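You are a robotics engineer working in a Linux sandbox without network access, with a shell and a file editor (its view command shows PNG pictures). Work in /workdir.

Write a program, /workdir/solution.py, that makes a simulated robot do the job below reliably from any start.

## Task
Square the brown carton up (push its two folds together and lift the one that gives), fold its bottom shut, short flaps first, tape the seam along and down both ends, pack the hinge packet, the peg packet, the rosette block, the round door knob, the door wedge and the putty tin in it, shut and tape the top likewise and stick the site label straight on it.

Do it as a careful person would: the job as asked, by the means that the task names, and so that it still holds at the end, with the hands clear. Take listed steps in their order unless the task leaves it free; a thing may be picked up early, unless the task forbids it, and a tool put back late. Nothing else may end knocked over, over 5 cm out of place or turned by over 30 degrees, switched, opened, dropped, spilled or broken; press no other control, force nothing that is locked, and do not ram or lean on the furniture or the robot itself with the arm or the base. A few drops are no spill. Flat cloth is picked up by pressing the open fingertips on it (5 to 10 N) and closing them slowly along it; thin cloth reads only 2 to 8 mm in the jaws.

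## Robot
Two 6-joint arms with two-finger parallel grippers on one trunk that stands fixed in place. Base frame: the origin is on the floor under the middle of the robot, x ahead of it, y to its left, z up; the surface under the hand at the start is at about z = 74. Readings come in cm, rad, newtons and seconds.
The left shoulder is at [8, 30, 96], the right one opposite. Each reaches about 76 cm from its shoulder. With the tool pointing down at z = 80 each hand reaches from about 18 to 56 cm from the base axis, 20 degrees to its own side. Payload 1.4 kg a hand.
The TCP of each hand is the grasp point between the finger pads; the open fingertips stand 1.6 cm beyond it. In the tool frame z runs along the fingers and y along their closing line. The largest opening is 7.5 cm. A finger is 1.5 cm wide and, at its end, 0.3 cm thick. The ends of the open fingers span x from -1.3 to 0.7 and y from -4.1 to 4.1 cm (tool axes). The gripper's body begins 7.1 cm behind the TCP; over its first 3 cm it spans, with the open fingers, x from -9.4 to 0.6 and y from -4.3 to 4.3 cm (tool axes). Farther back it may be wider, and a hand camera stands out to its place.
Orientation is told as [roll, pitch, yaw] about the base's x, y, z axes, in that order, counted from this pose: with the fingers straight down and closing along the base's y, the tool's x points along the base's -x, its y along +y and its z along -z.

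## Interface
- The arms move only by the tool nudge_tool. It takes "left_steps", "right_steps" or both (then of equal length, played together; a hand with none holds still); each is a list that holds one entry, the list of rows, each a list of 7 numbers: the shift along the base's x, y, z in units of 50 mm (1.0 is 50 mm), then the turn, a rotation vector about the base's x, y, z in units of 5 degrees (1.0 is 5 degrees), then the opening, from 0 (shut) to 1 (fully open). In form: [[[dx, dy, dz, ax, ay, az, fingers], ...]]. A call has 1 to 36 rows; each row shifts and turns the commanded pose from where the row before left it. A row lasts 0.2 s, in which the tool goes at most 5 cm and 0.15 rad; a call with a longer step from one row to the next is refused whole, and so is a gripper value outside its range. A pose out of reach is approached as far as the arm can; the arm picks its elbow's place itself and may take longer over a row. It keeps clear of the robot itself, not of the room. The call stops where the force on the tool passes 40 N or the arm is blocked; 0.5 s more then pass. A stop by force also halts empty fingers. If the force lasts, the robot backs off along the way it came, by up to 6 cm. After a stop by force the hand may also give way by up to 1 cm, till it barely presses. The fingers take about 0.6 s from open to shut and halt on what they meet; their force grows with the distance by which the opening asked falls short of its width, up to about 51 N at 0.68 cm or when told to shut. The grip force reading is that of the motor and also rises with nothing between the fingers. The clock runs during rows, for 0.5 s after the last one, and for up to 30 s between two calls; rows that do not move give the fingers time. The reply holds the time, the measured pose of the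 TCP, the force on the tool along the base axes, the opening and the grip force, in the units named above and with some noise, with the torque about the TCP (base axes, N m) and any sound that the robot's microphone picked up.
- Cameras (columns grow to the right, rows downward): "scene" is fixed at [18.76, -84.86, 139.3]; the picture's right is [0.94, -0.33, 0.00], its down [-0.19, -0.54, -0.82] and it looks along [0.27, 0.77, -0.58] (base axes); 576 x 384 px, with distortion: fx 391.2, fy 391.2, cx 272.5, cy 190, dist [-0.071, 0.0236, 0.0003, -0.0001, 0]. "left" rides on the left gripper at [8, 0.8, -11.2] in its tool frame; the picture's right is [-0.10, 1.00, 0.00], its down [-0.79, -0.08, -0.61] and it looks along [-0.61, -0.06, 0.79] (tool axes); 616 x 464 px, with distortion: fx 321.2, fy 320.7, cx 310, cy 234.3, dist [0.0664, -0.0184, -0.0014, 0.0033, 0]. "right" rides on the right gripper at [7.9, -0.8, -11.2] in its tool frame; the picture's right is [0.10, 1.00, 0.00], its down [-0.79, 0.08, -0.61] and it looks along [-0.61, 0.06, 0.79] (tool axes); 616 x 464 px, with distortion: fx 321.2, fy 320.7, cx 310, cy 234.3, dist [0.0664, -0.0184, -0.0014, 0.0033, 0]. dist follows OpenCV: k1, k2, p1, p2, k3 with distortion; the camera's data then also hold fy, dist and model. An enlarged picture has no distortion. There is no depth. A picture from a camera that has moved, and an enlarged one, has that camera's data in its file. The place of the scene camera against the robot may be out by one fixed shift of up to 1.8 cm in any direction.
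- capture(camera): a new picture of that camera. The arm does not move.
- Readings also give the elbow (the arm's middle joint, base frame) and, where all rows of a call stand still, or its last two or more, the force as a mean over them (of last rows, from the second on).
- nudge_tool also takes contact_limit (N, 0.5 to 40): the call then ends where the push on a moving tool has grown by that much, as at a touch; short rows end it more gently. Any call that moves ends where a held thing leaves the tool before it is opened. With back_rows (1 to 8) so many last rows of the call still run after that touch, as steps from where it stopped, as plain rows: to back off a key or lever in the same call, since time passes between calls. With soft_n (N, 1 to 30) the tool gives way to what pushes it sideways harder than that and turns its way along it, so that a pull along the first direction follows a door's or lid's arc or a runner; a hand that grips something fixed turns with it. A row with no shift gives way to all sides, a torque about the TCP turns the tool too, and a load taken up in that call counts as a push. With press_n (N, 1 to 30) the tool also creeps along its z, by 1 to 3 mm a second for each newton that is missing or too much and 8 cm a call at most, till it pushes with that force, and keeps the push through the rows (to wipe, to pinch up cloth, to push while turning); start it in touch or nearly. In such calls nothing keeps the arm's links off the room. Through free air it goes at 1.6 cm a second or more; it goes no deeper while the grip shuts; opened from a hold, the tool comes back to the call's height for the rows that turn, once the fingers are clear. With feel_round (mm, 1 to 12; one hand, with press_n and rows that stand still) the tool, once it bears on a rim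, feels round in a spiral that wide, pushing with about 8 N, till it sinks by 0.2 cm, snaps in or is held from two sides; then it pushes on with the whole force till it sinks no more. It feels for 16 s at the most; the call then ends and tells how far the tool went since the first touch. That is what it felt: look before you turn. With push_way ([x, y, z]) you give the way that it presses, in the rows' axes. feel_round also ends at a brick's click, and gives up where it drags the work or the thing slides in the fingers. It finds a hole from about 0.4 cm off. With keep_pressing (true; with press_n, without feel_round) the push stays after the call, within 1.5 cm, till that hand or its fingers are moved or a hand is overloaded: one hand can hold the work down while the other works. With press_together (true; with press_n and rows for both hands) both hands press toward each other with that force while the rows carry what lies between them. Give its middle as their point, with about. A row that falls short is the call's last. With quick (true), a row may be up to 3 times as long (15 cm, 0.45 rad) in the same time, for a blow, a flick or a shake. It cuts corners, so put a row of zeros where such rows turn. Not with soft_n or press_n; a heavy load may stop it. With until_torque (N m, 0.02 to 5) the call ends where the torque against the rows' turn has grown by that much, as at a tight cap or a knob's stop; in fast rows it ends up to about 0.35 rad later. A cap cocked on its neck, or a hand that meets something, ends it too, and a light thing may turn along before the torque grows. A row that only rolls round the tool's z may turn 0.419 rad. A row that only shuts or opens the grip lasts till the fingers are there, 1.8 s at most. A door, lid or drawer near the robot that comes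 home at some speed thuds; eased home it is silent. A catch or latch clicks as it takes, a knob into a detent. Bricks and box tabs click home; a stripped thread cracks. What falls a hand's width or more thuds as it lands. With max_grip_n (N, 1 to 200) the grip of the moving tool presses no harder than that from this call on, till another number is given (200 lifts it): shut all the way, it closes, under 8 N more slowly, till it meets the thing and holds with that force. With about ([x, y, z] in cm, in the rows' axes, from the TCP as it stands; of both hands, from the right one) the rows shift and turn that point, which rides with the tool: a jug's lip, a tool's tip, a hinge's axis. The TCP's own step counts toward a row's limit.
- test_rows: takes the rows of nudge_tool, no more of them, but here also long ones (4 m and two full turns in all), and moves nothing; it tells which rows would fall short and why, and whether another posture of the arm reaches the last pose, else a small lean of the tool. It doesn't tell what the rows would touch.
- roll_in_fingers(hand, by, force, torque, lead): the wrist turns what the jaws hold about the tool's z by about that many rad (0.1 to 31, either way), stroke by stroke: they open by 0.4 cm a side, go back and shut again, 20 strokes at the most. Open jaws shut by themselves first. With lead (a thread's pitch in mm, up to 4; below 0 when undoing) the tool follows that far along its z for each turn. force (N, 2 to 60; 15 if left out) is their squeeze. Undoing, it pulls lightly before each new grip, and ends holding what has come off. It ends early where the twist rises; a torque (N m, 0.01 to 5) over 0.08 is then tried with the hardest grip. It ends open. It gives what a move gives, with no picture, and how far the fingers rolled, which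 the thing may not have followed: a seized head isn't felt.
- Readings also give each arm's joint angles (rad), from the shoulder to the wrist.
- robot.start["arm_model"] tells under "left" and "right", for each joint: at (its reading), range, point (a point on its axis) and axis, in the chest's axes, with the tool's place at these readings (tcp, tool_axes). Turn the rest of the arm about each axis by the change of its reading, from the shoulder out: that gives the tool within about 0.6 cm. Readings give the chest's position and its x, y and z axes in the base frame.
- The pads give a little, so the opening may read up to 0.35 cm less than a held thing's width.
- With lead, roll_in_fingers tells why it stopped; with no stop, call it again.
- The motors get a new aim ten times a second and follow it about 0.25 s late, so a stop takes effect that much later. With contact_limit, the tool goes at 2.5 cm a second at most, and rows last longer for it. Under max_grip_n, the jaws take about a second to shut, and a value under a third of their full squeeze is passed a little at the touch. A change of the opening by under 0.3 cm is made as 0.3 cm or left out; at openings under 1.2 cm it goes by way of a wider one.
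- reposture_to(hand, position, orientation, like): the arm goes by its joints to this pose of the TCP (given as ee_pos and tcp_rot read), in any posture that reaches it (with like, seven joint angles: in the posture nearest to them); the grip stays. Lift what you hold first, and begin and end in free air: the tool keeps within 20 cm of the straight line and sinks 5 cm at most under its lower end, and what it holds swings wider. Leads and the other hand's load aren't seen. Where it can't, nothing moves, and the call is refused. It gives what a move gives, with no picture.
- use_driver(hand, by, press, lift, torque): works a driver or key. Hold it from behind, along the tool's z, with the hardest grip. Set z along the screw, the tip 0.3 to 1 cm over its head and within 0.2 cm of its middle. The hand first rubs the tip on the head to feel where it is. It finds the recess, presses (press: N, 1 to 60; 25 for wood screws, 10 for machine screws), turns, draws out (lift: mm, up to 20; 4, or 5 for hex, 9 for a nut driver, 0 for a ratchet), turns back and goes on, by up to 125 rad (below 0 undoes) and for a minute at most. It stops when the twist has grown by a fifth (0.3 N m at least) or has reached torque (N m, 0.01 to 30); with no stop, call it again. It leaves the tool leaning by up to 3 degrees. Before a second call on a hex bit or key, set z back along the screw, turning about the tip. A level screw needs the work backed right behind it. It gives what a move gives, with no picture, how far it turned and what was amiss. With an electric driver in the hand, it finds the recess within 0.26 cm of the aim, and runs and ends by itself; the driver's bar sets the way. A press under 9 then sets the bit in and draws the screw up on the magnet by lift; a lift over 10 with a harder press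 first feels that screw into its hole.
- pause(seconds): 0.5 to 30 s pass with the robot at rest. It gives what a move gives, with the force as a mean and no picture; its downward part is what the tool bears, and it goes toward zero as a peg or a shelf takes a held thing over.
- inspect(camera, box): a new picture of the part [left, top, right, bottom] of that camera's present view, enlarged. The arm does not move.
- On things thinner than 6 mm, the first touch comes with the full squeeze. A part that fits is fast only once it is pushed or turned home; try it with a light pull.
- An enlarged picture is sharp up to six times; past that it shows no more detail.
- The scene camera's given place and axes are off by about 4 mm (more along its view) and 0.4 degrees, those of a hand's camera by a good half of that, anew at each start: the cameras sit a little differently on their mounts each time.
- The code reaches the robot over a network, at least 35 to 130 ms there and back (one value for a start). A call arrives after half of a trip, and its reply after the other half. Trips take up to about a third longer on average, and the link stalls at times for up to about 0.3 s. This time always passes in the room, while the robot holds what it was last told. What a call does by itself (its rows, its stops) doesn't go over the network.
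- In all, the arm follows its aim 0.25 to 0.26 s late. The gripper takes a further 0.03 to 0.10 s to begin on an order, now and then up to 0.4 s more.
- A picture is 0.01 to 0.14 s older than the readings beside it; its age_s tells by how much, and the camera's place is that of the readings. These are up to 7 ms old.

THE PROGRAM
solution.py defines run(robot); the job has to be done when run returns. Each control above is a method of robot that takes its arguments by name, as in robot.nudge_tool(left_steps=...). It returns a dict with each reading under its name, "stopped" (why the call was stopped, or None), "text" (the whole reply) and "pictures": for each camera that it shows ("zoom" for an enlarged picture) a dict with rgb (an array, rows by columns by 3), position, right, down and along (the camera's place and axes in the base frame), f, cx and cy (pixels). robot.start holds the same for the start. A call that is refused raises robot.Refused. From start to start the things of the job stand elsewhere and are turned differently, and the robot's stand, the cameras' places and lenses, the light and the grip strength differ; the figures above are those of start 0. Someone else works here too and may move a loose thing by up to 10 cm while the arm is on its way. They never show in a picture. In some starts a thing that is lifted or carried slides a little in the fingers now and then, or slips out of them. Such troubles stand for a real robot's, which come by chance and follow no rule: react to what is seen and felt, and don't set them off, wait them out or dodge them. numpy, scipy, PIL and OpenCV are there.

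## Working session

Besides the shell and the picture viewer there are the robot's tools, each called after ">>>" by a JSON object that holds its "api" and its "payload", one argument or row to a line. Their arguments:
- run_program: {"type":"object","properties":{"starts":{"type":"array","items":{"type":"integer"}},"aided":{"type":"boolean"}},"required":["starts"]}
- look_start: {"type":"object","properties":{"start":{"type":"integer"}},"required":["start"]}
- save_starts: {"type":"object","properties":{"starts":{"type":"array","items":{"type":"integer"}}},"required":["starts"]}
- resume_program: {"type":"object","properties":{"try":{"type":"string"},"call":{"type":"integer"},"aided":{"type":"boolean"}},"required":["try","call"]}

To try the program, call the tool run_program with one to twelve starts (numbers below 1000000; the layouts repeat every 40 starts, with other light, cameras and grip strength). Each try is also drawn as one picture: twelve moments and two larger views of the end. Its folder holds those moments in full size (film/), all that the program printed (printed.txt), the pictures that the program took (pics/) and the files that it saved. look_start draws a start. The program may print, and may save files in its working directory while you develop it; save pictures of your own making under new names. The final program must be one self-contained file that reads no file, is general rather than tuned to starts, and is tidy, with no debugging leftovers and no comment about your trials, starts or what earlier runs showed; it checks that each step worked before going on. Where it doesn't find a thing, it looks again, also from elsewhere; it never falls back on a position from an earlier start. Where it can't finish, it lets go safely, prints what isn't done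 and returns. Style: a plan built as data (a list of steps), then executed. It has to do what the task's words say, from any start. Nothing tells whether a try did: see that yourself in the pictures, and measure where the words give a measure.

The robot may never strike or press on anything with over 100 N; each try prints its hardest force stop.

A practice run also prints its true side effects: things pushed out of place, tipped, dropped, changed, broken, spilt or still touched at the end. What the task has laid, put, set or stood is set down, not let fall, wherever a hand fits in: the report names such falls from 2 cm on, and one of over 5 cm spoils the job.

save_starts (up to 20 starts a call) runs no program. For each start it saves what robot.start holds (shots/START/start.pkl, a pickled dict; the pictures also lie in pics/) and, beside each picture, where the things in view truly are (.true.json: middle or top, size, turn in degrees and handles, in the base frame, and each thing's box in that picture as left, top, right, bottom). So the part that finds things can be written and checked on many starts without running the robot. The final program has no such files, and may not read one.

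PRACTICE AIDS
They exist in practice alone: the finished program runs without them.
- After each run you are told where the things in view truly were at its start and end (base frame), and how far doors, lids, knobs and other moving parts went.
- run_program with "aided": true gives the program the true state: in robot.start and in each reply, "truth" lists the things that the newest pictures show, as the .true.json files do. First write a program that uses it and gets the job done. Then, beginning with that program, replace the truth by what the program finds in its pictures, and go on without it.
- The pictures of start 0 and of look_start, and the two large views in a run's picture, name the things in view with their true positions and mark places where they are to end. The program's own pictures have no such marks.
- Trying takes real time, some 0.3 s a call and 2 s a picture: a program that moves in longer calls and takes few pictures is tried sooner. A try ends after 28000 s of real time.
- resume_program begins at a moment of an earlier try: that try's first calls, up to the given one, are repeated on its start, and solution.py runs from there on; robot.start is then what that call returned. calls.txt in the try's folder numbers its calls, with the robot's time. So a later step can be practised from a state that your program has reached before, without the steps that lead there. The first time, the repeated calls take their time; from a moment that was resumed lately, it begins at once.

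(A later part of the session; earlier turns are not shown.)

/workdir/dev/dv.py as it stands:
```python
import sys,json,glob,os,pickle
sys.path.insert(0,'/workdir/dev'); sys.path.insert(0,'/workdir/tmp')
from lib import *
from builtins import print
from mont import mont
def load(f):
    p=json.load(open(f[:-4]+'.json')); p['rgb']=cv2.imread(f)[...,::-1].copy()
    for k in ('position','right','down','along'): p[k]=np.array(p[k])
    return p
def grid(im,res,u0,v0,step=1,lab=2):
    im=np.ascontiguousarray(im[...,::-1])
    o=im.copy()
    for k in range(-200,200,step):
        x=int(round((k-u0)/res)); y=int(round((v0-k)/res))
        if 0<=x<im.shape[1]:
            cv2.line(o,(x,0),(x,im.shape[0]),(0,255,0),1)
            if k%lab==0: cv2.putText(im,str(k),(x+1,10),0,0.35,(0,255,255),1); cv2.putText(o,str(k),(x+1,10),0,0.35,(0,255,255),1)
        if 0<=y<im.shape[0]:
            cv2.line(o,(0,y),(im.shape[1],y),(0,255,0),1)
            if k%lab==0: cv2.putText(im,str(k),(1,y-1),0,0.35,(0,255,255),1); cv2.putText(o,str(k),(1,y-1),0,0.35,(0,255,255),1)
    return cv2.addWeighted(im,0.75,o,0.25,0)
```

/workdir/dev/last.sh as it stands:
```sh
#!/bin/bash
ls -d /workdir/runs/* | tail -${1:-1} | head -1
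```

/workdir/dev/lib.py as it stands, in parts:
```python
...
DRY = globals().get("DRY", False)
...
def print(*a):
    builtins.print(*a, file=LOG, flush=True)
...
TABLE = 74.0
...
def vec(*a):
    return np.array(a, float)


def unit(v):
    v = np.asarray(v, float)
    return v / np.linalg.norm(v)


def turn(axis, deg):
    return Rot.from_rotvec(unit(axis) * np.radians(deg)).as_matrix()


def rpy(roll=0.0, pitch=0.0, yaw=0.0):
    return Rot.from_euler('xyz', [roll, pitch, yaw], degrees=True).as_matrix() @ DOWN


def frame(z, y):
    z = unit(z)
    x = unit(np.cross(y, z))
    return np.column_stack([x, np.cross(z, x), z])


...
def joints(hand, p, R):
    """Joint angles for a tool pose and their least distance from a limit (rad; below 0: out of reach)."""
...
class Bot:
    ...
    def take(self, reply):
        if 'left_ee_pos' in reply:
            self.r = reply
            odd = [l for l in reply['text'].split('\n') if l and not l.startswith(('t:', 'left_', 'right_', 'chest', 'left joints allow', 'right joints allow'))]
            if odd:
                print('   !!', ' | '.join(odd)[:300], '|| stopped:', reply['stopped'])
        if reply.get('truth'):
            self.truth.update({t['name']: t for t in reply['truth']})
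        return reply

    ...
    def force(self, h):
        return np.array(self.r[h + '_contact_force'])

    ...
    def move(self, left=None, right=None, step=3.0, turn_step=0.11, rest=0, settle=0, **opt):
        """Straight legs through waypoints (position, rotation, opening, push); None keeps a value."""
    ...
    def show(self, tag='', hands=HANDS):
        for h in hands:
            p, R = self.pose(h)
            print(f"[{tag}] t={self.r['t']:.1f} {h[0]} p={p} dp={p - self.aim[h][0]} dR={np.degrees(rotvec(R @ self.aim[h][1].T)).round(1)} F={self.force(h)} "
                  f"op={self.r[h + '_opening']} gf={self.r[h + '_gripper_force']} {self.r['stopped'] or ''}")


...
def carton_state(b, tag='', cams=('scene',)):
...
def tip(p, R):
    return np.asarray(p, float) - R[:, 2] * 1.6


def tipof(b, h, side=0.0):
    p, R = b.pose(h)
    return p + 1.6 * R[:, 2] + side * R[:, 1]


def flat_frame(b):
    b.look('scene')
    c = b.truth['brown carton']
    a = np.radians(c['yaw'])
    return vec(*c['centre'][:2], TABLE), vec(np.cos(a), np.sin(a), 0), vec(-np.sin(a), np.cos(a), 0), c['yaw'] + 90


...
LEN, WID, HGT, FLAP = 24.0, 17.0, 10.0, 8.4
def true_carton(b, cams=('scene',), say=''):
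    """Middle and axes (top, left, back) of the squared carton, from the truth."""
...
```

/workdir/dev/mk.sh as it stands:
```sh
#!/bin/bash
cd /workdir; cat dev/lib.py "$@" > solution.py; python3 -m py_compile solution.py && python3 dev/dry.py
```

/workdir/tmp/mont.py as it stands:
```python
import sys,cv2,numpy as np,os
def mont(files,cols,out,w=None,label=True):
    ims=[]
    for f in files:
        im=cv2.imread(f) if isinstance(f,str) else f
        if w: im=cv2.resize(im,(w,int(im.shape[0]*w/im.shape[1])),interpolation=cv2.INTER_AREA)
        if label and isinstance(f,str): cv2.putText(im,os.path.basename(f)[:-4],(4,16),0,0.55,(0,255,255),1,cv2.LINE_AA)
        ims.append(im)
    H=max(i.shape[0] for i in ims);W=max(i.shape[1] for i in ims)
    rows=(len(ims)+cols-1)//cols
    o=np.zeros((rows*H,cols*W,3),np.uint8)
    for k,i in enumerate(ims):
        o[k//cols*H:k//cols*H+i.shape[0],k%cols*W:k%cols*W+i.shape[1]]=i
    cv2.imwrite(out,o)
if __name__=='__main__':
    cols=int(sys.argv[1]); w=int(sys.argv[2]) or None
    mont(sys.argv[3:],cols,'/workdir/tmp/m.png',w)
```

View /workdir/tmp/m.png

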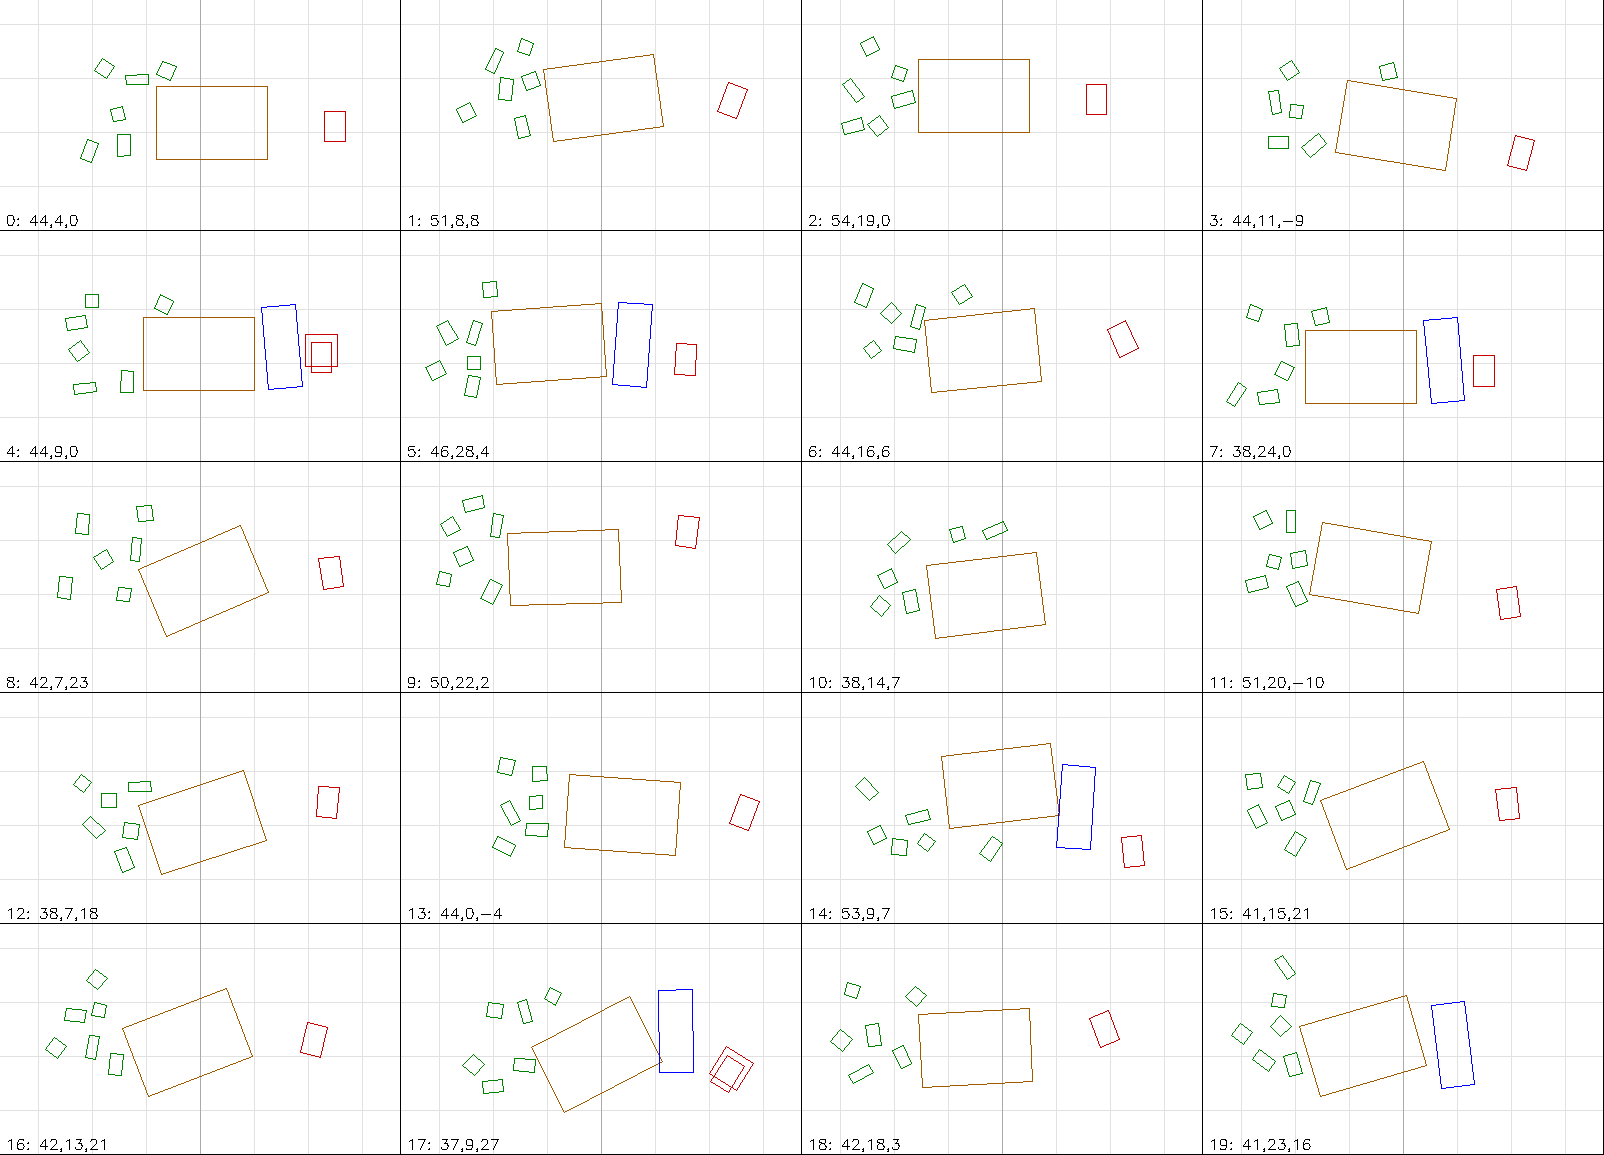

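```bash
cd /workdir; cat > dev/sq.py <<'E'
def square(b):
    c,e,n,yaw=flat_frame(b)
    RL=rpy(-25,0,yaw); RR=rpy(-5,-20,yaw)
    low=lambda: tipof(b,'right')
    pl=c-12.7*e; pr=c+30.0*e-n*0.5
    b.move(left=[(tip(pl+6*Z,RL),RL,0)],right=[(tip(pr+12*Z,RR),RR,0),(tip(pr+6*Z,RR),)])
    b.move(left=[(tip(pl-.3*Z,RL),)],right=[(tip(pr-.1*Z,RR),)],step=1,rest=1)
    zr=low()[2]-TABLE
    pr=pr+Z*(zr+.3)
    b.move(right=[(tip(pr,RR),),(tip(pr-2.5*e,RR),),(None,None,None,-4*e)],step=0.5)
    pr=pr+e*((low()-pr)@e)
    b.move(right=[(tip(pr,RR),None,None,-9*e),(tip(pr+1.8*Z,RR),)],step=0.5)
    b.move(right=[(None,None,None,-e*28)],left=[(None,None,None,e*22)])
    th=180-b.truth['brown carton back wall']['now']; print('th',round(th,1))
    assert th>4 or DRY
    B=pr-17*e
    def arc(a,R=RR,s=2.5):
        return B+17*(e*np.cos(np.radians(a))+Z*np.sin(np.radians(a)))+.7*Z-R@vec(0,0.305*(s-.7),1.6-s)
    b.move(right=[(arc(12,s=.7),None,None,-14*e),(arc(25,s=1.2),None,None,-7*e),(arc(40,s=2),None,None,-4*e),(arc(60),None,None,-2.5*e),(arc(75),),(arc(88),)],left=[(None,None,None,12*e),(None,None,None,6*e),(None,None,None,3*e)],step=1.5); carton_state(b,'88')
    B=B+9*e
    b.move(left=[(tip(pl+1.2*Z,RL),None,None,2*e),(tip(pl+9*e+1.2*Z,RL),)],right=[(None,),(arc(88),)],step=1.5); carton_state(b,'shift')
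    R2=rpy(-48,-25,yaw); N=-(e*.42+Z*.91)
    b.move(right=[(arc(92,R2),R2,None,3*N)],step=1.5); b.show('press',['right']); carton_state(b,'press')
    b.move(left=[(tip(pl+2*Z+5*e,RL),None,None,0*e),(tip(pl+10*Z-2*e,RL),),(vec(33,30,100),rpy())]); carton_state(b,'lfree')
    b.move(right=[(arc(a,R2),None,None,4*N) for a in (105,120,130,140)],step=1.5,rest=1); b.show('135',['right']); carton_state(b,'135')
    b.move(right=[(arc(a,R2),None,None,0*e) for a in (125,110,95,80)],step=1.0); carton_state(b,'80')
    b.move(right=[(arc(72,R2)+1*Z,),(arc(72,R2)+6*Z+3*e,),(vec(30,-30,100),rpy())],step=2)
    carton_state(b,'rel')
E
cat > dev/tn.py <<'E'
def stand_up(b,m,C,to,yaw_to,gam=40,sign=1):
    a=C[:,1]*np.sign(C[1,1]); a[2]=0; a=unit(a); yaw=np.degrees(np.arctan2(a[1],a[0]))-90
    def tool(bend,yaw):
        F=turn(Z,yaw)@turn(Y,bend)
        return frame(F@vec(np.cos(np.radians(gam)),-np.sin(np.radians(gam)),0),sign*F@Z)
    def at(m,yaw,rot,bend,depth=2.5):
        F=turn(Z,yaw)
        hinge=m+F@turn(Y,rot)@vec(-5.2,0,WID/2+.1)
        return hinge-F@turn(Y,rot+bend)@X*(FLAP-depth),tool(rot+bend,yaw)
    p,R=at(m,yaw,0,0); R=tool(20,yaw)
    print('q',joints('left',p,R))
    b.move(left=[(p-R[:,2]*7+Z*2,R,0.6),(p-R[:,2]*5,),(p,)],step=2.5); b.show('at',['left'])
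    b.move(left=[(p+Z*.5,None,0)],rest=2); b.show('grip',['left']); true_carton(b,say='grip')
    def mid(rot,f,lift):
        r=np.radians(rot); q=m+(to-m)*f
        return vec(q[0],q[1],TABLE+13.6*np.sin(r)+8.7*np.cos(r)+lift)
    yw=lambda f: yaw+(yaw_to-yaw)*f
    b.move(left=[at(m,yaw,0,20),at(mid(20,.1,0),yw(.1),20,20),at(mid(45,.4,1),yw(.4),45,20)],step=2); true_carton(b,say='45')
    b.move(left=[at(mid(68,.8,2),yw(.8),68,20)],step=2); b.show('68',['left']); true_carton(b,say='68')
    b.move(left=[at(mid(75,1,0),yw(1),75,13),at(mid(90,1,0),yw(1),90,0)],step=1.5); b.show('90',['left']); true_carton(b,say='90')
    p,R=b.aim['left']
    b.move(left=[(p,R,.5),(p,),(p,),(p-R[:,2]*7,)],step=1.5); true_carton(b,say='rel')
E
cat > dev/e7.py <<'E'
def run(robot):
    b=Bot(robot)
    square(b)
    m,C=true_carton(b,say='squared') if not DRY else (vec(44,-3,82.5),np.eye(3))
    stand_up(b,m,C,vec(46,1,0),0)
E
dev/mk.sh dev/sq.py dev/tn.py dev/e7.py; grep '^q' tmp/dry/log.txt; sed -i 's/sign=1/sign=-1/' dev/tn.py; dev/mk.sh dev/sq.py dev/tn.py dev/e7.py; grep '^q' tmp/dry/log.txt
```

```text
    ~~~~~~^^^
  File "/workdir/solution.py", line 389, in square
    b.move(right=[(arc(92,R2),R2,None,3*N)],step=1.5); b.show('press',['right']); carton_state(b,'press')
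    ~~~~~~^^^^^^^^^^^^^^^^^^^^^^^^^^^^^^^^^^^^^^^^^^^
  File "/workdir/solution.py", line 171, in move
    raise RuntimeError(f'margin {h} {margin:.2f} {p} {q2}')
RuntimeError: margin right -0.11 [ 43.08 -13.79  90.73] [0.67 0.97 0.9  1.65 2.43 1.04]

    ~~~~~~^^^
  File "/workdir/solution.py", line 389, in square
    b.move(right=[(arc(92,R2),R2,None,3*N)],step=1.5); b.show('press',['right']); carton_state(b,'press')
    ~~~~~~^^^^^^^^^^^^^^^^^^^^^^^^^^^^^^^^^^^^^^^^^^^
  File "/workdir/solution.py", line 171, in move
    raise RuntimeError(f'margin {h} {margin:.2f} {p} {q2}')
RuntimeError: margin right -0.11 [ 43.08 -13.79  90.73] [0.67 0.97 0.9  1.65 2.43 1.04]
```

```bash
cd /workdir; cat >> dev/lib.py <<'E'


def finger_edges():
    """Points on the long edges of the shut fingers, in tool axes."""
    h = np.linspace(-1.6, 4.6, 63)
    back = np.interp(h, [-1.6, 0, 2.5, 3.8, 4.6], [-0.6, -2, -4.5, -6.5, -9.4])
    side = 0.3 + 0.305 * (h + 1.6)
    return np.vstack([np.column_stack([x, s * side, -h]) for x in (back, 0.7 - 0.07 * (h + 1.6)) for s in (1, -1)])


def against(edge, way, R, depth):
    """TCP position at which the shut fingers, depth below a level edge, touch it from the side opposite to way."""
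    pts = finger_edges() @ R.T
    level = pts[:, 2].min() + depth
    reach = (pts[pts[:, 2] <= level] @ way).max()
    along = np.cross(Z, way)
    return edge - Z * level - way * reach - along * (1.2 * R[:, 2] @ along)
E
python3 - <<'E'
s=open('/workdir/dev/sq.py').read()
a=s.index("    def arc(");b=s.index("    b.move(right=[(arc(12")
s=s[:a]+"""    def arc(a,R=RR,s=2.5):
        return against(B+17*(e*np.cos(np.radians(a))+Z*np.sin(np.radians(a)))+.7*Z-.5*e,-e,R,s)
"""+s[b:]
s=s.replace("""    R2=rpy(-48,-25,yaw); N=-(e*.42+Z*.91)
    b.move(right=[(arc(92,R2),R2,None,3*N)],step=1.5)""","""    RY=lambda a: rpy(-5,-20-a/6,yaw)@turn(Z,-a)
    R2=RY(90); N=-(e*.55+Z*.83)
    b.move(right=[(arc(89+a/30,RY(a),2.5+a/90),RY(a),None,3*N) for a in (15,30,45,60,75,90)],step=1.5)
    arc0=arc; arc=lambda a,R: arc0(a,R,3.5)
    b.move(rest=0,right=[(arc(95,R2),)])""")
open('/workdir/dev/sq.py','w').write(s)
E
dev/mk.sh dev/sq.py dev/tn.py dev/e7.py; grep '^q' tmp/dry/log.txt; sed -i 's/sign=-1/sign=1/' dev/tn.py; dev/mk.sh dev/sq.py dev/tn.py dev/e7.py; grep '^q' tmp/dry/log.txt
```

```text
    ~~~~~~~~^^^^^^^^^^^^^^^^^^^^^
  File "/workdir/solution.py", line 436, in stand_up
    b.move(left=[(p,R,.5),(p,),(p,),(p-R[:,2]*7,)],step=1.5); true_carton(b,say='rel')
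    ~~~~~~^^^^^^^^^^^^^^^^^^^^^^^^^^^^^^^^^^^^^^^^^^^^^^^^^^
  File "/workdir/solution.py", line 171, in move
    raise RuntimeError(f'margin {h} {margin:.2f} {p} {q2}')
RuntimeError: margin left -0.02 [ 54.6    2.8  100.84] [0.26 1.13 0.24 1.55 0.9  1.91]

q (array([ 0.82,  0.37,  2.72, -1.26,  1.66,  1.83]), np.float64(0.229812238018255))
    ~~~~~~~~^^^^^^^^^^^^^^^^^^^^^
  File "/workdir/solution.py", line 433, in stand_up
    b.move(left=[at(mid(68,.8,2),yw(.8),68,20)],step=2); b.show('68',['left']); true_carton(b,say='68')
    ~~~~~~^^^^^^^^^^^^^^^^^^^^^^^^^^^^^^^^^^^^^^^^^^^^^
  File "/workdir/solution.py", line 171, in move
    raise RuntimeError(f'margin {h} {margin:.2f} {p} {q2}')
RuntimeError: margin left -0.22 [ 49.74  -0.2  105.82] [ 0.5   0.92  0.24  1.49  1.03 -0.98]

q (array([ 1.13,  0.31,  2.61, -1.06,  1.95, -1.23]), np.float64(0.4427297395243066))
```

```bash
cd /workdir; cat > dev/e7.py <<'E'
def lift_test(b,rho,th,F,op=0,psi=0,dz=0):
    m,C=true_carton(b,say=f'--- rho{rho} th{th} F{F} op{op}') if not DRY else (vec(43,-3,82.5),np.eye(3))
    a=C[:,1]; yaw=np.degrees(np.arctan2(a[1],a[0]))-90; m=m+dz*Z
    S={'left':1,'right':-1}
    def at(p,out,F):
        R={s:rpy(-s*rho,th,yaw)@turn(Z,s*psi) for s in (1,-1)}
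        return {h:(tip(p+s*a*(LEN/2+.35+out),R[s]),R[s],op,-s*a*F) for h,s in S.items()}
    def run(*w,**o): return b.move(**{h:[x[h] for x in w] for h in S},**o)
    def st(t):
        print(t,'tips',tipof(b,'left'),tipof(b,'right'),b.force('left'),b.force('right')); true_carton(b,say=t)
    if b.aim['right'][0][2]>92: run(at(m+10*Z,7,0))
    run(at(m,3,0))
    run(at(m,.5,0),at(m,0,F),step=1,rest=1); st('sq')
    run(at(m+3*Z,0,F),step=1,rest=1); st('3')
    run(at(m,0,F),at(m,0,0),at(m,3,0),step=1)
def run(robot):
    b=Bot(robot)
    square(b)
    lift_test(b,62,-30,5)
    lift_test(b,62,-30,10)
    lift_test(b,40,-20,6)
    lift_test(b,60,-65,6,1,90,1.5)
E
dev/mk.sh dev/sq.py dev/e7.py; sed -i 's/6,1,90,1.5/6,1,-90,1.5/' dev/e7.py;  dev/mk.sh dev/sq.py dev/e7.py
```

```text
dry ok, t=72
dry ok, t=70
```

```bash
cd /workdir; python3 - <<'E'
import sys; sys.path.insert(0,'/workdir/dev')
from dv import *
for psi in (90,-90):
    R=rpy(-60,-65,0)@turn(Z,psi); print(psi,R[:,0],R[:,1],R[:,2],joints('left',vec(44,10,84),R))
E
```

```text
90 [ 0.78  0.5  -0.37] [0.42 0.   0.91] [ 0.45 -0.87 -0.21] (array([ 0.28,  0.68,  2.6 , -1.41,  0.79, -1.4 ]), np.float64(0.12055584037938138))
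-90 [-0.78 -0.5   0.37] [-0.42  0.   -0.91] [ 0.45 -0.87 -0.21] (array([ 0.1 ,  0.86,  2.32, -1.23,  0.62,  1.64]), np.float64(0.3082860381688779))
```

>>> {"api": "run_program", "payload": {
  "starts": [0],
  "aided": true
}}

```text
start 0: the program crashed; ended at 66 s after 44 calls; force stops 1, the hardest at 40 N; side effects: site carton back is still touched; picture: runs/027_start0/film.png
truly, at the start (base frame, cm): brown carton middle [43.5, 4.0, 74.2], turned -90.0 degrees; hinge packet middle [35.1, 28.1, 75.4], turned -179.0 degrees; brown carton inside top [39.0, 4.0, 82.8], turned -90.0 degrees; peg packet middle [32.9, 41.0, 75.7], turned -21.0 degrees; rosette block middle [62.6, 12.4, 75.2], turned -23.0 degrees; round door knob middle [46.6, 30.4, 75.9], turned 103.0 degrees; door wedge middle [59.4, 23.2, 75.5], turned -88.0 degrees; putty tin middle [63.4, 35.5, 75.7], turned -34.0 degrees; site label middle [42.0, -50.0, 81.5], turned -90.0 degrees; brown carton back bottom flap middle [34.1, -13.0, 75.2], turned to 0.0 degrees (shut 90.0, open 0.0); brown carton front bottom flap middle [34.1, 4.0, 74.2], turned to 0.0 degrees (shut 90.0, open 0.0); brown carton left bottom flap middle [34.5, 7.5, 74.9], turned to 0.0 degrees (shut 90.0, open 0.0); brown carton right bottom flap middle [34.5, -16.5, 74.5], turned to -0.0 degrees (shut 90.0, open 0.0); brown carton back wall middle [43.5, -13.0, 75.2], turned to 178.0 degrees (shut 90.0, open 0.0); brown carton left wall middle [43.5, 7.5, 74.9], turned to 2.0 degrees (shut 90.0, open 0.0); brown carton right wall middle [43.5, -16.5, 74.5], turned to 2.0 degrees (shut 90.0, open 0.0)
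truly, at the end (base frame, cm): brown carton middle [42.1, -1.8, 74.2], turned -76.0 degrees; hinge packet middle [33.8, 27.5, 75.4], turned 180.0 degrees; brown carton inside top [37.8, -2.9, 82.8], turned -76.0 degrees; peg packet middle [32.9, 41.0, 75.7], turned -21.0 degrees; rosette block middle [62.6, 12.4, 75.2], turned -23.0 degrees; round door knob middle [47.2, 27.2, 76.0], turned 116.0 degrees; door wedge middle [60.7, 29.6, 75.5], turned -112.0 degrees; putty tin middle [63.7, 35.8, 75.7], turned -30.0 degrees; site label middle [42.0, -50.0, 81.5], turned -90.0 degrees; brown carton back wall middle [46.3, -18.3, 75.2], turned to 178.0 degrees (shut 90.0, open 0.0); brown carton back bottom flap middle [37.2, -20.6, 75.1], turned to 0.3 degrees (shut 90.0, open 0.0); brown carton right bottom flap middle [38.5, -23.9, 74.5], turned to 0.1 degrees (shut 90.0, open 0.0); brown carton back top flap middle [55.4, -16.0, 75.2], turned to 0.0 degrees (shut 90.0, open 0.0); brown carton front bottom flap middle [33.0, -4.1, 74.2], turned to 0.1 degrees (shut 90.0, open 0.0); brown carton left wall middle [41.3, 1.6, 74.9], turned to 2.0 degrees (shut 90.0, open 0.0); brown carton left top flap middle [50.0, 3.8, 74.9], turned to -0.0 degrees (shut 90.0, open 0.0)
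truly, parts that move: brown carton back bottom flap turns from 90 (shut) to 0 (open) degrees: 0 at the start, 0 to 0.4 on the way, 0.3 at the end; brown carton front bottom flap turns from 90 (shut) to 0 (open) degrees: 0 at the start, 0 to 0.6 on the way, 0.1 at the end; brown carton left bottom flap turns from 90 (shut) to 0 (open) degrees: 0 at the start, 0 to 0.4 on the way, 0.1 at the end; brown carton right bottom flap turns from 90 (shut) to 0 (open) degrees: -0 at the start, -0 to 0.1 on the way, 0.1 at the end; brown carton back wall turns from 90 (shut) to 0 (open) degrees: 178 at the start, 88.3 to 178 on the way, 178 at the end; brown carton left wall turns from 90 (shut) to 0 (open) degrees: 2 at the start, 2 to 91.7 on the way, 2 at the end; brown carton right wall turns from 90 (shut) to 0 (open) degrees: 2 at the start, 2 to 91.7 on the way, 2.3 at the end; brown carton left top flap turns from 90 (shut) to 0 (open) degrees: 0 at the start, 0 to 0 on the way, -0 at the end
Traceback (most recent call last):
  File "solution.py", line 436, in run
    lift_test(b,60,-65,6,1,-90,1.5)
    ~~~~~~~~~^^^^^^^^^^^^^^^^^^^^^^
  File "solution.py", line 426, in lift_test
    run(at(m,3,0))
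    ~~~^^^^^^^^^^^
  File "solution.py", line 422, in run
    def run(*w,**o): return b.move(**{h:[x[h] for x in w] for h in S},**o)
                            ~~~~~~^^^^^^^^^^^^^^^^^^^^^^^^^^^^^^^^^^^^^^^^
  File "solution.py", line 171, in move
    raise RuntimeError(f'margin {h} {margin:.2f} {p} {q2}')
RuntimeError: margin left -0.08 [39.81  7.82 76.54] [ 0.24  1.11  2.45 -1.61  0.92  1.58]
```

```bash
cd /workdir; cat > dev/l.sh <<'E'
#!/bin/bash
cd /workdir; d=$(dev/last.sh); sed -E 's/ n=[0-9]+ res=[0-9.]+//; s/ [a-z][bt]f=-?0(\.[0-9])?\b//g; s/ sz=\[[^]]*\]//; s/ in=\[[^]]*\],[-0-9.]*//; s/ +/ /g' $d/log.txt | cut -c1-${2:-180} | tail -${1:-60}
E
chmod +x dev/l.sh; dev/l.sh
```

```text
 !! stops so far: 1, the hardest at 40 N | stopped in row 8 (right hand): the force on the tool passed its limit at 40 N (the readings are from after the stop); the commanded pose 
 !! stops so far: 1, the hardest at 40 N || stopped: None
 !! stops so far: 1, the hardest at 40 N || stopped: None
 !! stops so far: 1, the hardest at 40 N || stopped: None
th 8.8
 !! stops so far: 1, the hardest at 40 N || stopped: None
<88> c=[43.9, 5.2, 74.3] yaw=-90.0 tilt=1 bw=93.8 lw=86.2 rw=86.2
 !! stops so far: 1, the hardest at 40 N || stopped: None
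<shift> c=[44.0, -4.1, 74.9] yaw=-92.0 tilt=3 bw=88.3 lw=91.7 rw=91.7
 !! stops so far: 1, the hardest at 40 N || stopped: None
 !! stops so far: 1, the hardest at 40 N || stopped: None
[press] t=24.8 r p=[ 43.24 -23.73 91.48] dp=[ 0.93 -0.07 0.98] dR=[ 0.3 -2.7 -0.9] F=[-1.9 -3.9 6.1] op=0.0 gf=0.0 
<press> c=[43.8, -4.1, 74.7] yaw=-93.0 tilt=3 bw=108.3 lw=71.7 rw=71.7
 !! stops so far: 1, the hardest at 40 N || stopped: None
<lfree> c=[43.4, -0.3, 74.2] yaw=-94.0 tilt=0 bw=129.4 rw=50.6
 !! stops so far: 1, the hardest at 40 N || stopped: None
[135] t=30.8 r p=[ 41.36 -11.85 83.14] dp=[-0.95 0.27 -1.35] dR=[0.5 3.3 0.5] F=[-2.1 -4.1 0.6] op=0.0 gf=0.0 
<135> c=[43.2, 15.3, 74.2] yaw=-94.0 tilt=0 bw=158.3 rw=21.7
 !! stops so far: 1, the hardest at 40 N || stopped: None
<80> c=[43.2, 15.3, 74.2] yaw=-94.0 tilt=0 bw=158.3 lw=21.7
 !! stops so far: 1, the hardest at 40 N || stopped: None
<rel> c=[43.2, 15.3, 74.2] yaw=-94.0 tilt=0 lw=21.7
<--- rho62 th-30 F5 op0> m=[42.66 7.46 77.45] top=[ 1. -0.07 0.01] left=[0.07 1. 0.01] fbf=1 lw=22
 !! stops so far: 1, the hardest at 40 N || stopped: None
 !! stops so far: 1, the hardest at 40 N || stopped: None
 !! stops so far: 1, the hardest at 40 N || stopped: None
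sq tips [42.67 18.52 77.92] [41.42 -3.47 77.86] [ 3.7 1.6 -3.2] [-1.4 -1.1 1.3]
<sq> m=[42.64 7.14 75.23] top=[ 1. -0.07 -0.01] left=[0.07 1. 0.01] bw=175 lw=5 rw=5
 !! stops so far: 1, the hardest at 40 N || stopped: None
3 tips [42.14 18.38 80.87] [41.07 -3.57 80.55] [-0.3 -0.4 -2.1] [ 2.1 1. -1.8]
<3> m=[42.66 7.14 75.18] top=[ 1. -0.07 -0.01] left=[0.07 1. 0.01] bw=175 lw=5 rw=5
 !! stops so far: 1, the hardest at 40 N || stopped: None
<--- rho62 th-30 F10 op0> m=[42.61 6.95 75.04] top=[ 1. -0.07 -0. ] left=[0.07 1. 0.01] bw=176 lw=4
 !! stops so far: 1, the hardest at 40 N || stopped: None
 !! stops so far: 1, the hardest at 40 N || stopped: None
sq tips [42.53 17.06 77.3 ] [41.31 -3.05 76.11] [0.3 1.5 2.2] [-1.4 -2. 1.9]
<sq> m=[42.95 4.47 74.79] top=[ 1. -0. -0.] left=[0. 1. 0.04] bw=178 lw=2 rw=2
 !! stops so far: 1, the hardest at 40 N || stopped: None
3 tips [41.78 16.72 79.17] [40.67 -3.24 78.69] [ 1.9 1.8 -1.3] [ 2. 0.4 -3. ]
<3> m=[42.95 4.41 74.79] top=[ 1. -0. -0.] left=[0. 1. 0.04] bw=178 lw=2 rw=2
 !! stops so far: 1, the hardest at 40 N || stopped: None
<--- rho40 th-20 F6 op0> m=[42.85 0.61 74.82] top=[ 1. 0.03 -0. ] left=[-0.03 1. 0.04] bw=178 lw=2 rw=2
 !! stops so far: 1, the hardest at 40 N || stopped: None
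 !! stops so far: 1, the hardest at 40 N || stopped: None
sq tips [41.5 11.85 75.66] [43.23 -9.63 75.89] [-3.1 1.4 0.7] [0.7 0.4 1.6]
<sq> m=[43.84 -8.45 74.96] top=[0.98 0.21 0.02] left=[-0.21 0.98 0.04] bw=178 lw=2
 !! stops so far: 1, the hardest at 40 N || stopped: None
3 tips [41.88 11.23 79.2 ] [42.59 -9.58 78.13] [-0.6 0.1 -2.3] [-0.5 -0.2 -2. ]
<3> m=[43.87 -8.52 74.81] top=[0.98 0.21 0.01] left=[-0.21 0.98 -0. ] bw=177 lw=3
 !! stops so far: 1, the hardest at 40 N || stopped: None
<--- rho60 th-65 F6 op1> m=[ 44.22 -10.05 74.76] top=[0.97 0.25 0.02] left=[-0.25 0.97 -0. ] bw=178 lw=2
```

```bash
cd /workdir; head -1 runs/027_start0/log.txt; head -8 runs/027_start0/calls.txt; head -8 runs/027_start0/rec.txt | cut -c1-200; head -6 runs/025_start0/rec.txt | cut -c1-200; python3 tmp/mont.py 3 500 runs/027_start0/film/0[1-3]*
```

```text
   !! stops so far: 1, the hardest at 40 N | stopped in row 8 (right hand): the force on the tool passed its limit at 40 N (the readings are from after the stop); the commanded pose is now the measured one || stopped: stopped in row 8 (right hand): the force on the tool passed its limit at 40 N (the readings are from after the stop); the commanded pose is now the measured one
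1 0.1 s capture
2 3.3 s nudge_tool
3 5.5 s nudge_tool
4 8.0 s nudge_tool
5 10.1 s nudge_tool
6 12.5 s nudge_tool
7 17.6 s nudge_tool
8 17.6 s capture
left 0.1398 0.7465 1.5555 0.764 1.1256 0.1593 0.136 0.724 0.0 1.576 0.768 1.145 0.155 -3.2 0.1 0.9 0.05 0.01 -0.03 1.0 1.0 -1.0 -1.0 -1.0 1.0
right 0.1517 0.4267 2.0424 0.3605 1.7024 0.1375 0.157 0.41 0.0 2.032 0.414 1.714 0.15 -0.2 0.5 0.1 0.0 0.02 -0.01 -1.0 1.0 1.0 -1.0 -0.67 -1.0
right 0.258 0.5824 2.0086 0.2553 1.6878 0.2469 0.23 0.569 0.0 2.03 0.253 1.758 0.22 -1.7 -6.1 0.6 -0.02 -0.04 0.06 1.0 1.0 -1.0 1.0 1.0 1.0
right 0.2568 0.4897 1.9931 0.3074 1.5777 0.2329 0.23 0.518 0.0 2.025 0.323 1.714 0.213 -0.5 -6.8 -3.0 -0.11 -0.08 0.02 -1.0 -1.0 -1.0 1.0 -0.52 -1.0
left 0.2375 0.8371 1.6131 0.5953 0.7928 0.2424 0.141 0.841 0.0 1.628 0.618 1.136 0.152 0.7 20.9 -0.6 0.22 -0.07 -0.13 0.0 0.0 0.0 0.0 0.0 0.0
right 0.3443 0.4797 1.9711 0.281 1.2466 0.3161 0.239 0.508 0.0 2.012 0.36 1.677 0.22 -0.5 -21.0 0.0 -0.3 -0.28 -0.06 -1.0 -1.0 -1.0 1.0 -0.52 -1.0
left 0.1492 0.844 1.6256 0.6104 1.091 0.1666 0.131 0.843 0.0 1.627 0.625 1.15 0.145 1.3 3.5 -1.3 0.1 -0.06 -0.06 0.0 0.0 0.0 0.0 0.0 0.0
right 0.6063 0.5658 1.3403 1.0165 1.813 0.5917 0.593 0.536 0.0 1.358 1.012 1.829 0.567 -3.5 -3.9 0.9 -0.1 -0.02 0.06 1.0 1.0 -1.0 1.0 1.0 1.0
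left 0.1398 0.7465 1.5555 0.764 1.1256 0.1593 0.136 0.723 0.0 1.581 0.766 1.143 0.155 -4.1 0.2 0.8 0.05 0.01 -0.03 1.0 1.0 -1.0 -1.0 -1.0 1.0
right 0.1517 0.4267 2.0424 0.3605 1.7024 0.1375 0.155 0.412 0.0 2.028 0.415 1.714 0.15 -0.3 0.4 0.1 0.0 0.02 -0.01 -1.0 1.0 1.0 -1.0 -0.67 -1.0
left 0.1398 0.88 1.6355 0.5844 1.1256 0.1593 0.136 0.848 0.0 1.628 0.607 1.138 0.155 0.7 1.1 3.6 0.06 0.0 -0.01 1.0 1.0 1.0 -1.0 -1.0 1.0
right 0.1517 0.586 2.1039 0.1397 1.7024 0.1375 0.157 0.548 0.0 2.087 0.19 1.714 0.148 -1.7 -0.5 9.5 0.03 0.1 -0.07 -1.0 1.0 1.0 -1.0 -0.67 -1.0
right 0.253 0.5748 2.0334 0.2184 1.6766 0.2471 0.227 0.557 0.0 2.054 0.223 1.747 0.216 -2.8 -5.6 1.3 0.01 -0.06 0.11 1.0 1.0 -1.0 1.0 1.0 1.0
right 0.2532 0.4814 2.0176 0.2719 1.5681 0.2345 0.227 0.51 0.0 2.044 0.298 1.723 0.209 -0.7 -7.2 -1.2 -0.1 -0.1 0.0 -1.0 -1.0 -1.0 1.0 -0.4 -1.0
```

View /workdir/tmp/m.png

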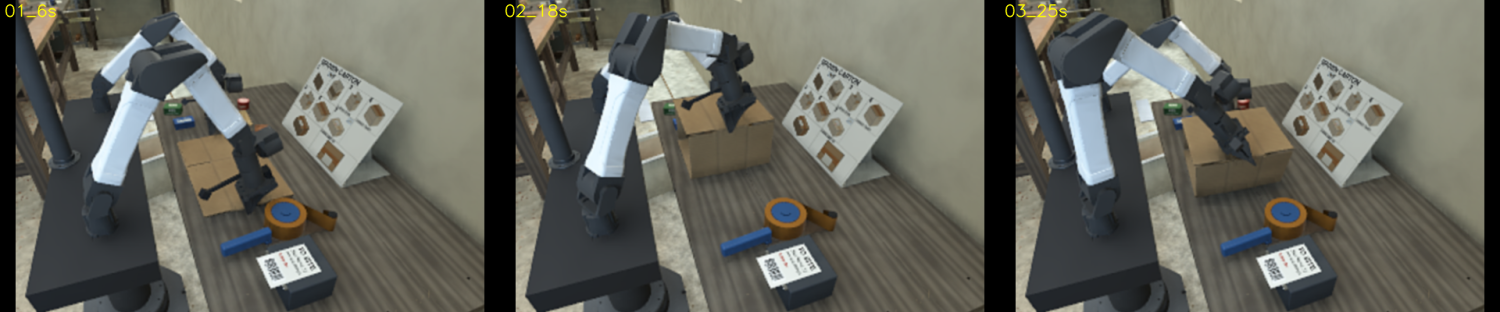

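```bash
cd /workdir; python3 - <<'E'
s=open('dev/sq.py').read()
s=s[:s.index("    B=B+9*e")]+"""    b.move(right=[(arc(a),None,None,0*e) for a in (70,50,35,22)]+[(arc(22)+2*e,)],step=2); carton_state(b,'22')
    RF=rpy(30,-18,yaw)
    def fork(a,up=0.0,w=5.0):
        E=B+17*(e*np.cos(np.radians(a))+Z*np.sin(np.radians(a)))+(.7+up)*Z-.5*e
        return E-Z*w/2-e*w/2/np.tan(np.radians(max(a,60)))+RF[:,1]*w/2-RF[:,2]*1.6
    b.move(right=[(fork(22,2)+2*e,RF,5/7.5),(fork(22,.6)+1*e,)],step=2)
    b.move(right=[(fork(a,.6),None,None,-2.5*e) for a in (22,40,60,75,90)],step=1.5); carton_state(b,'90')
    B=B+8*e
    b.move(left=[(tip(pl+1.2*Z,RL),None,None,2*e),(tip(pl+8*e+1.2*Z,RL),)],right=[(None,),(fork(90,.6),)],step=1.5); carton_state(b,'shift')
    b.move(right=[(fork(97),None,None,-1.5*e-6*Z)],step=1); b.show('press',['right']); carton_state(b,'press')
    b.move(left=[(tip(pl+2*Z+4*e,RL),None,None,0*e),(tip(pl+10*Z-3*e,RL),),(vec(33,30,100),rpy())]); carton_state(b,'lfree')
    assert DRY or b.truth['brown carton back wall']['now']<100
    b.move(right=[(fork(a),None,None,-1*e-6*Z) for a in (110,122,135,139)],step=1.5,rest=1); b.show('135',['right']); carton_state(b,'135')
    b.move(right=[(fork(a,.3),None,None,0*e) for a in (125,110,95,80)],step=1.0); carton_state(b,'80')
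    b.move(right=[(fork(72,1),),(fork(72,6)+3*e,),(vec(30,-30,100),rpy(),0)],step=2)
    carton_state(b,'rel')
    assert DRY or b.truth['brown carton back wall']['now']<110
"""
s=s.replace("""    b.move(left=[(tip(pl-.3*Z,RL),)],right=[(tip(pr-.1*Z,RR),)],step=1,rest=1)""","""    b.move(left=[(tip(pl+1.5*Z,RL),)],right=[(tip(pr+1.5*Z,RR),)],step=1.5)
    b.move(left=[(tip(pl-.3*Z,RL),)],right=[(tip(pr-.1*Z,RR),)],step=.4,rest=1)""")
open('dev/sq.py','w').write(s)
s=open('dev/lib.py').read()
s=s.replace("'left joints allow'","'stops so far', 'left joints allow'")
open('dev/lib.py','w').write(s)
E
dev/mk.sh dev/sq.py dev/e7.py
```

```text
dry ok, t=73
```

>>> {"api": "run_program", "payload": {
  "starts": [0],
  "aided": true
}}

```text
start 0: the program crashed; ended at 34 s after 20 calls; force stops 0; side effects: site carton right is still touched; picture: runs/028_start0/film.png
truly, at the start (base frame, cm): brown carton middle [43.5, 4.0, 74.2], turned -90.0 degrees; hinge packet middle [35.1, 28.1, 75.4], turned -179.0 degrees; brown carton inside top [39.0, 4.0, 82.8], turned -90.0 degrees; peg packet middle [32.9, 41.0, 75.7], turned -21.0 degrees; rosette block middle [62.6, 12.4, 75.2], turned -23.0 degrees; round door knob middle [46.6, 30.4, 75.9], turned 103.0 degrees; door wedge middle [59.4, 23.2, 75.5], turned -88.0 degrees; putty tin middle [63.4, 35.5, 75.7], turned -34.0 degrees; site label middle [42.0, -50.0, 81.5], turned -90.0 degrees; brown carton back bottom flap middle [34.1, -13.0, 75.2], turned to 0.0 degrees (shut 90.0, open 0.0); brown carton front bottom flap middle [34.1, 4.0, 74.2], turned to 0.0 degrees (shut 90.0, open 0.0); brown carton left bottom flap middle [34.5, 7.5, 74.9], turned to 0.0 degrees (shut 90.0, open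 0.0); brown carton right bottom flap middle [34.5, -16.5, 74.5], turned to -0.0 degrees (shut 90.0, open 0.0); brown carton back wall middle [43.5, -13.0, 75.2], turned to 178.0 degrees (shut 90.0, open 0.0); brown carton left wall middle [43.5, 7.5, 74.9], turned to 2.0 degrees (shut 90.0, open 0.0); brown carton right wall middle [43.5, -16.5, 74.5], turned to 2.0 degrees (shut 90.0, open 0.0)
truly, at the end (base frame, cm): brown carton middle [44.6, 8.2, 74.2], turned -92.0 degrees; hinge packet middle [35.1, 28.1, 75.4], turned -179.0 degrees; brown carton inside top [40.1, 8.4, 82.9], turned -92.0 degrees; peg packet middle [32.9, 41.0, 75.7], turned -21.0 degrees; rosette block middle [62.9, 12.4, 75.2], turned -20.0 degrees; round door knob middle [46.6, 30.4, 75.9], turned 103.0 degrees; door wedge middle [59.5, 23.6, 75.5], turned -89.0 degrees; putty tin middle [63.4, 35.5, 75.7], turned -34.0 degrees; site label middle [42.0, -50.0, 81.5], turned -90.0 degrees; brown carton right wall middle [44.0, -6.8, 82.4], turned to 69.9 degrees (shut 90.0, open 0.0); brown carton right bottom flap middle [35.0, -6.5, 82.4], turned to -0.0 degrees (shut 90.0, open 0.0); brown carton right top flap middle [52.9, -7.2, 82.4], turned to -0.0 degrees (shut 90.0, open 0.0); brown carton back wall middle [44.3, 2.5, 90.6], turned to 110.1 degrees (shut 90.0, open 0.0); brown carton back bottom flap middle [35.0, 2.8, 90.6], turned to 0.0 degrees (shut 90.0, open 0.0); brown carton back top flap middle [53.7, 2.1, 90.6], turned to 0.0 degrees (shut 90.0, open 0.0); brown carton left bottom flap middle [35.9, 17.9, 82.4], turned to 0.0 degrees (shut 90.0, open 0.0)
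truly, parts that move: brown carton back bottom flap turns from 90 (shut) to 0 (open) degrees: 0 at the start, 0 to 0 on the way, 0 at the end; brown carton front bottom flap turns from 90 (shut) to 0 (open) degrees: 0 at the start, 0 to 0 on the way, 0 at the end; brown carton left bottom flap turns from 90 (shut) to 0 (open) degrees: 0 at the start, 0 to 0 on the way, 0 at the end; brown carton right bottom flap turns from 90 (shut) to 0 (open) degrees: -0 at the start, -0 to -0 on the way, -0 at the end; brown carton back wall turns from 90 (shut) to 0 (open) degrees: 178 at the start, 90.5 to 178 on the way, 110.1 at the end; brown carton left wall turns from 90 (shut) to 0 (open) degrees: 2 at the start, 2 to 103.1 on the way, 103.1 at the end; brown carton right wall turns from 90 (shut) to 0 (open) degrees: 2 at the start, 2 to 103.1 on the way, 69.9 at the end; brown carton left top flap turns from 90 (shut) to 0 (open) degrees: 0 at the start, 0 to 0 on the way, 0 at the end
Traceback (most recent call last):
  File "solution.py", line 438, in run
    square(b)
    ~~~~~~^^^
  File "solution.py", line 415, in square
    assert DRY or b.truth['brown carton back wall']['now']<100
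           ^^^^^^^^^^^^^^^^^^^^^^^^^^^^^^^^^^^^^^^^^^^^^^^^^^^
AssertionError
```

```bash
cd /workdir; dev/l.sh
```

```text
th 9.0
<88> c=[45.0, 4.6, 74.3] yaw=-93.0 tilt=1 bw=92.4 lw=87.6 rw=87.6
<22> c=[45.0, 4.4, 74.2] yaw=-93.0 tilt=0 bw=157.5 lw=22.5 rw=22.5
<90> c=[44.3, 1.2, 78.4] yaw=-94.0 tilt=15 lw=101.5 rw=101.5
<shift> c=[45.0, -3.3, 78.0] yaw=-94.0 tilt=16 bw=90.5 lw=89.6 rw=89.5
[press] t=30.8 r p=[ 41.01 -14.55 89.29] dp=[-1.18 -3.4 -2.99] dR=[-8. 4.4 -2.3] F=[-0.5 -8.9 3. ] op=4.9 gf=0.1 
<press> c=[44.3, -4.3, 76.4] yaw=-97.0 tilt=7 lw=103.1 rw=103.1
<lfree> c=[44.6, 8.2, 74.2] yaw=-92.0 tilt=0 bw=110.1 rw=69.9
```

```bash
cd /workdir; d=$(dev/last.sh); python3 - <<'E'
import glob,cv2,numpy as np
f=sorted(glob.glob('/workdir/runs/028_start0/pics/*scene.png'))[-6:]
ims=[cv2.resize(cv2.imread(x)[40:260,100:380],None,fx=1.8,fy=1.8,interpolation=cv2.INTER_CUBIC) for x in f]
cv2.imwrite('/workdir/tmp/m.png',np.vstack([np.hstack(ims[:3]),np.hstack(ims[3:])]))
E
```

```text
(no output)
```

View /workdir/tmp/m.png

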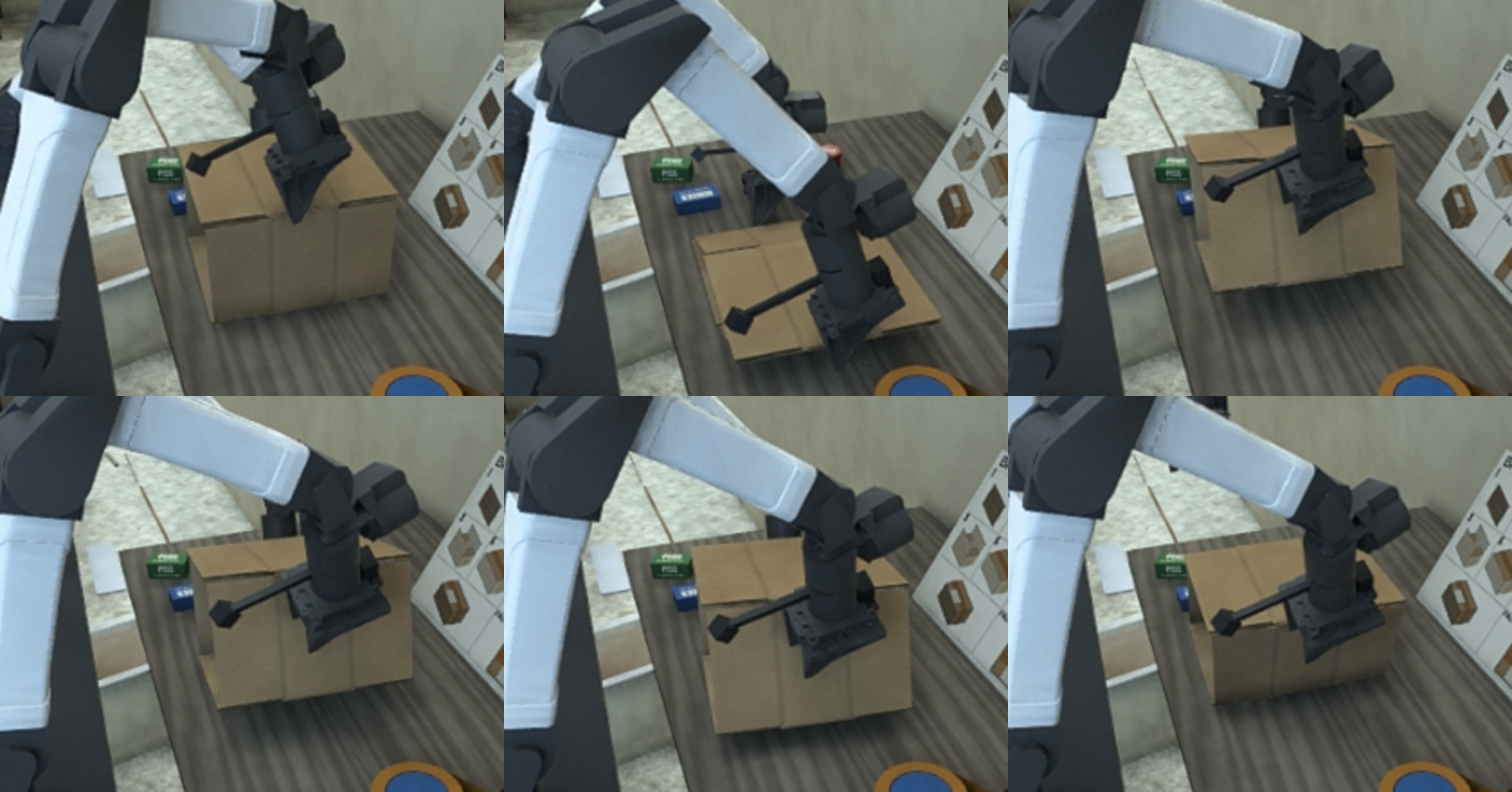

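```bash
cd /workdir; python3 - <<'E'
s=open('dev/sq.py').read()
s=s.replace("""    b.move(right=[(fork(22,2)+2*e,RF,5/7.5),(fork(22,.6)+1*e,)],step=2)
    b.move(right=[(fork(a,.6),None,None,-2.5*e) for a in (22,40,60,75,90)],step=1.5); carton_state(b,'90')""",
"""    b.move(right=[(arc(22)+2*e+5*Z,),(fork(22,4)+1*e,RF,5/7.5),(fork(22,0)+1*e,)],step=2)
    b.move(right=[(fork(a,0),None,None,-2.5*e-Z*(a>50)*2) for a in (22,40,60,75,90)],step=1.5); carton_state(b,'90')""")
s=s.replace("(fork(90,.6),)","(fork(90),)")
open('dev/sq.py','w').write(s)
E
dev/mk.sh dev/sq.py dev/e7.py
```

```text
dry ok, t=74
```

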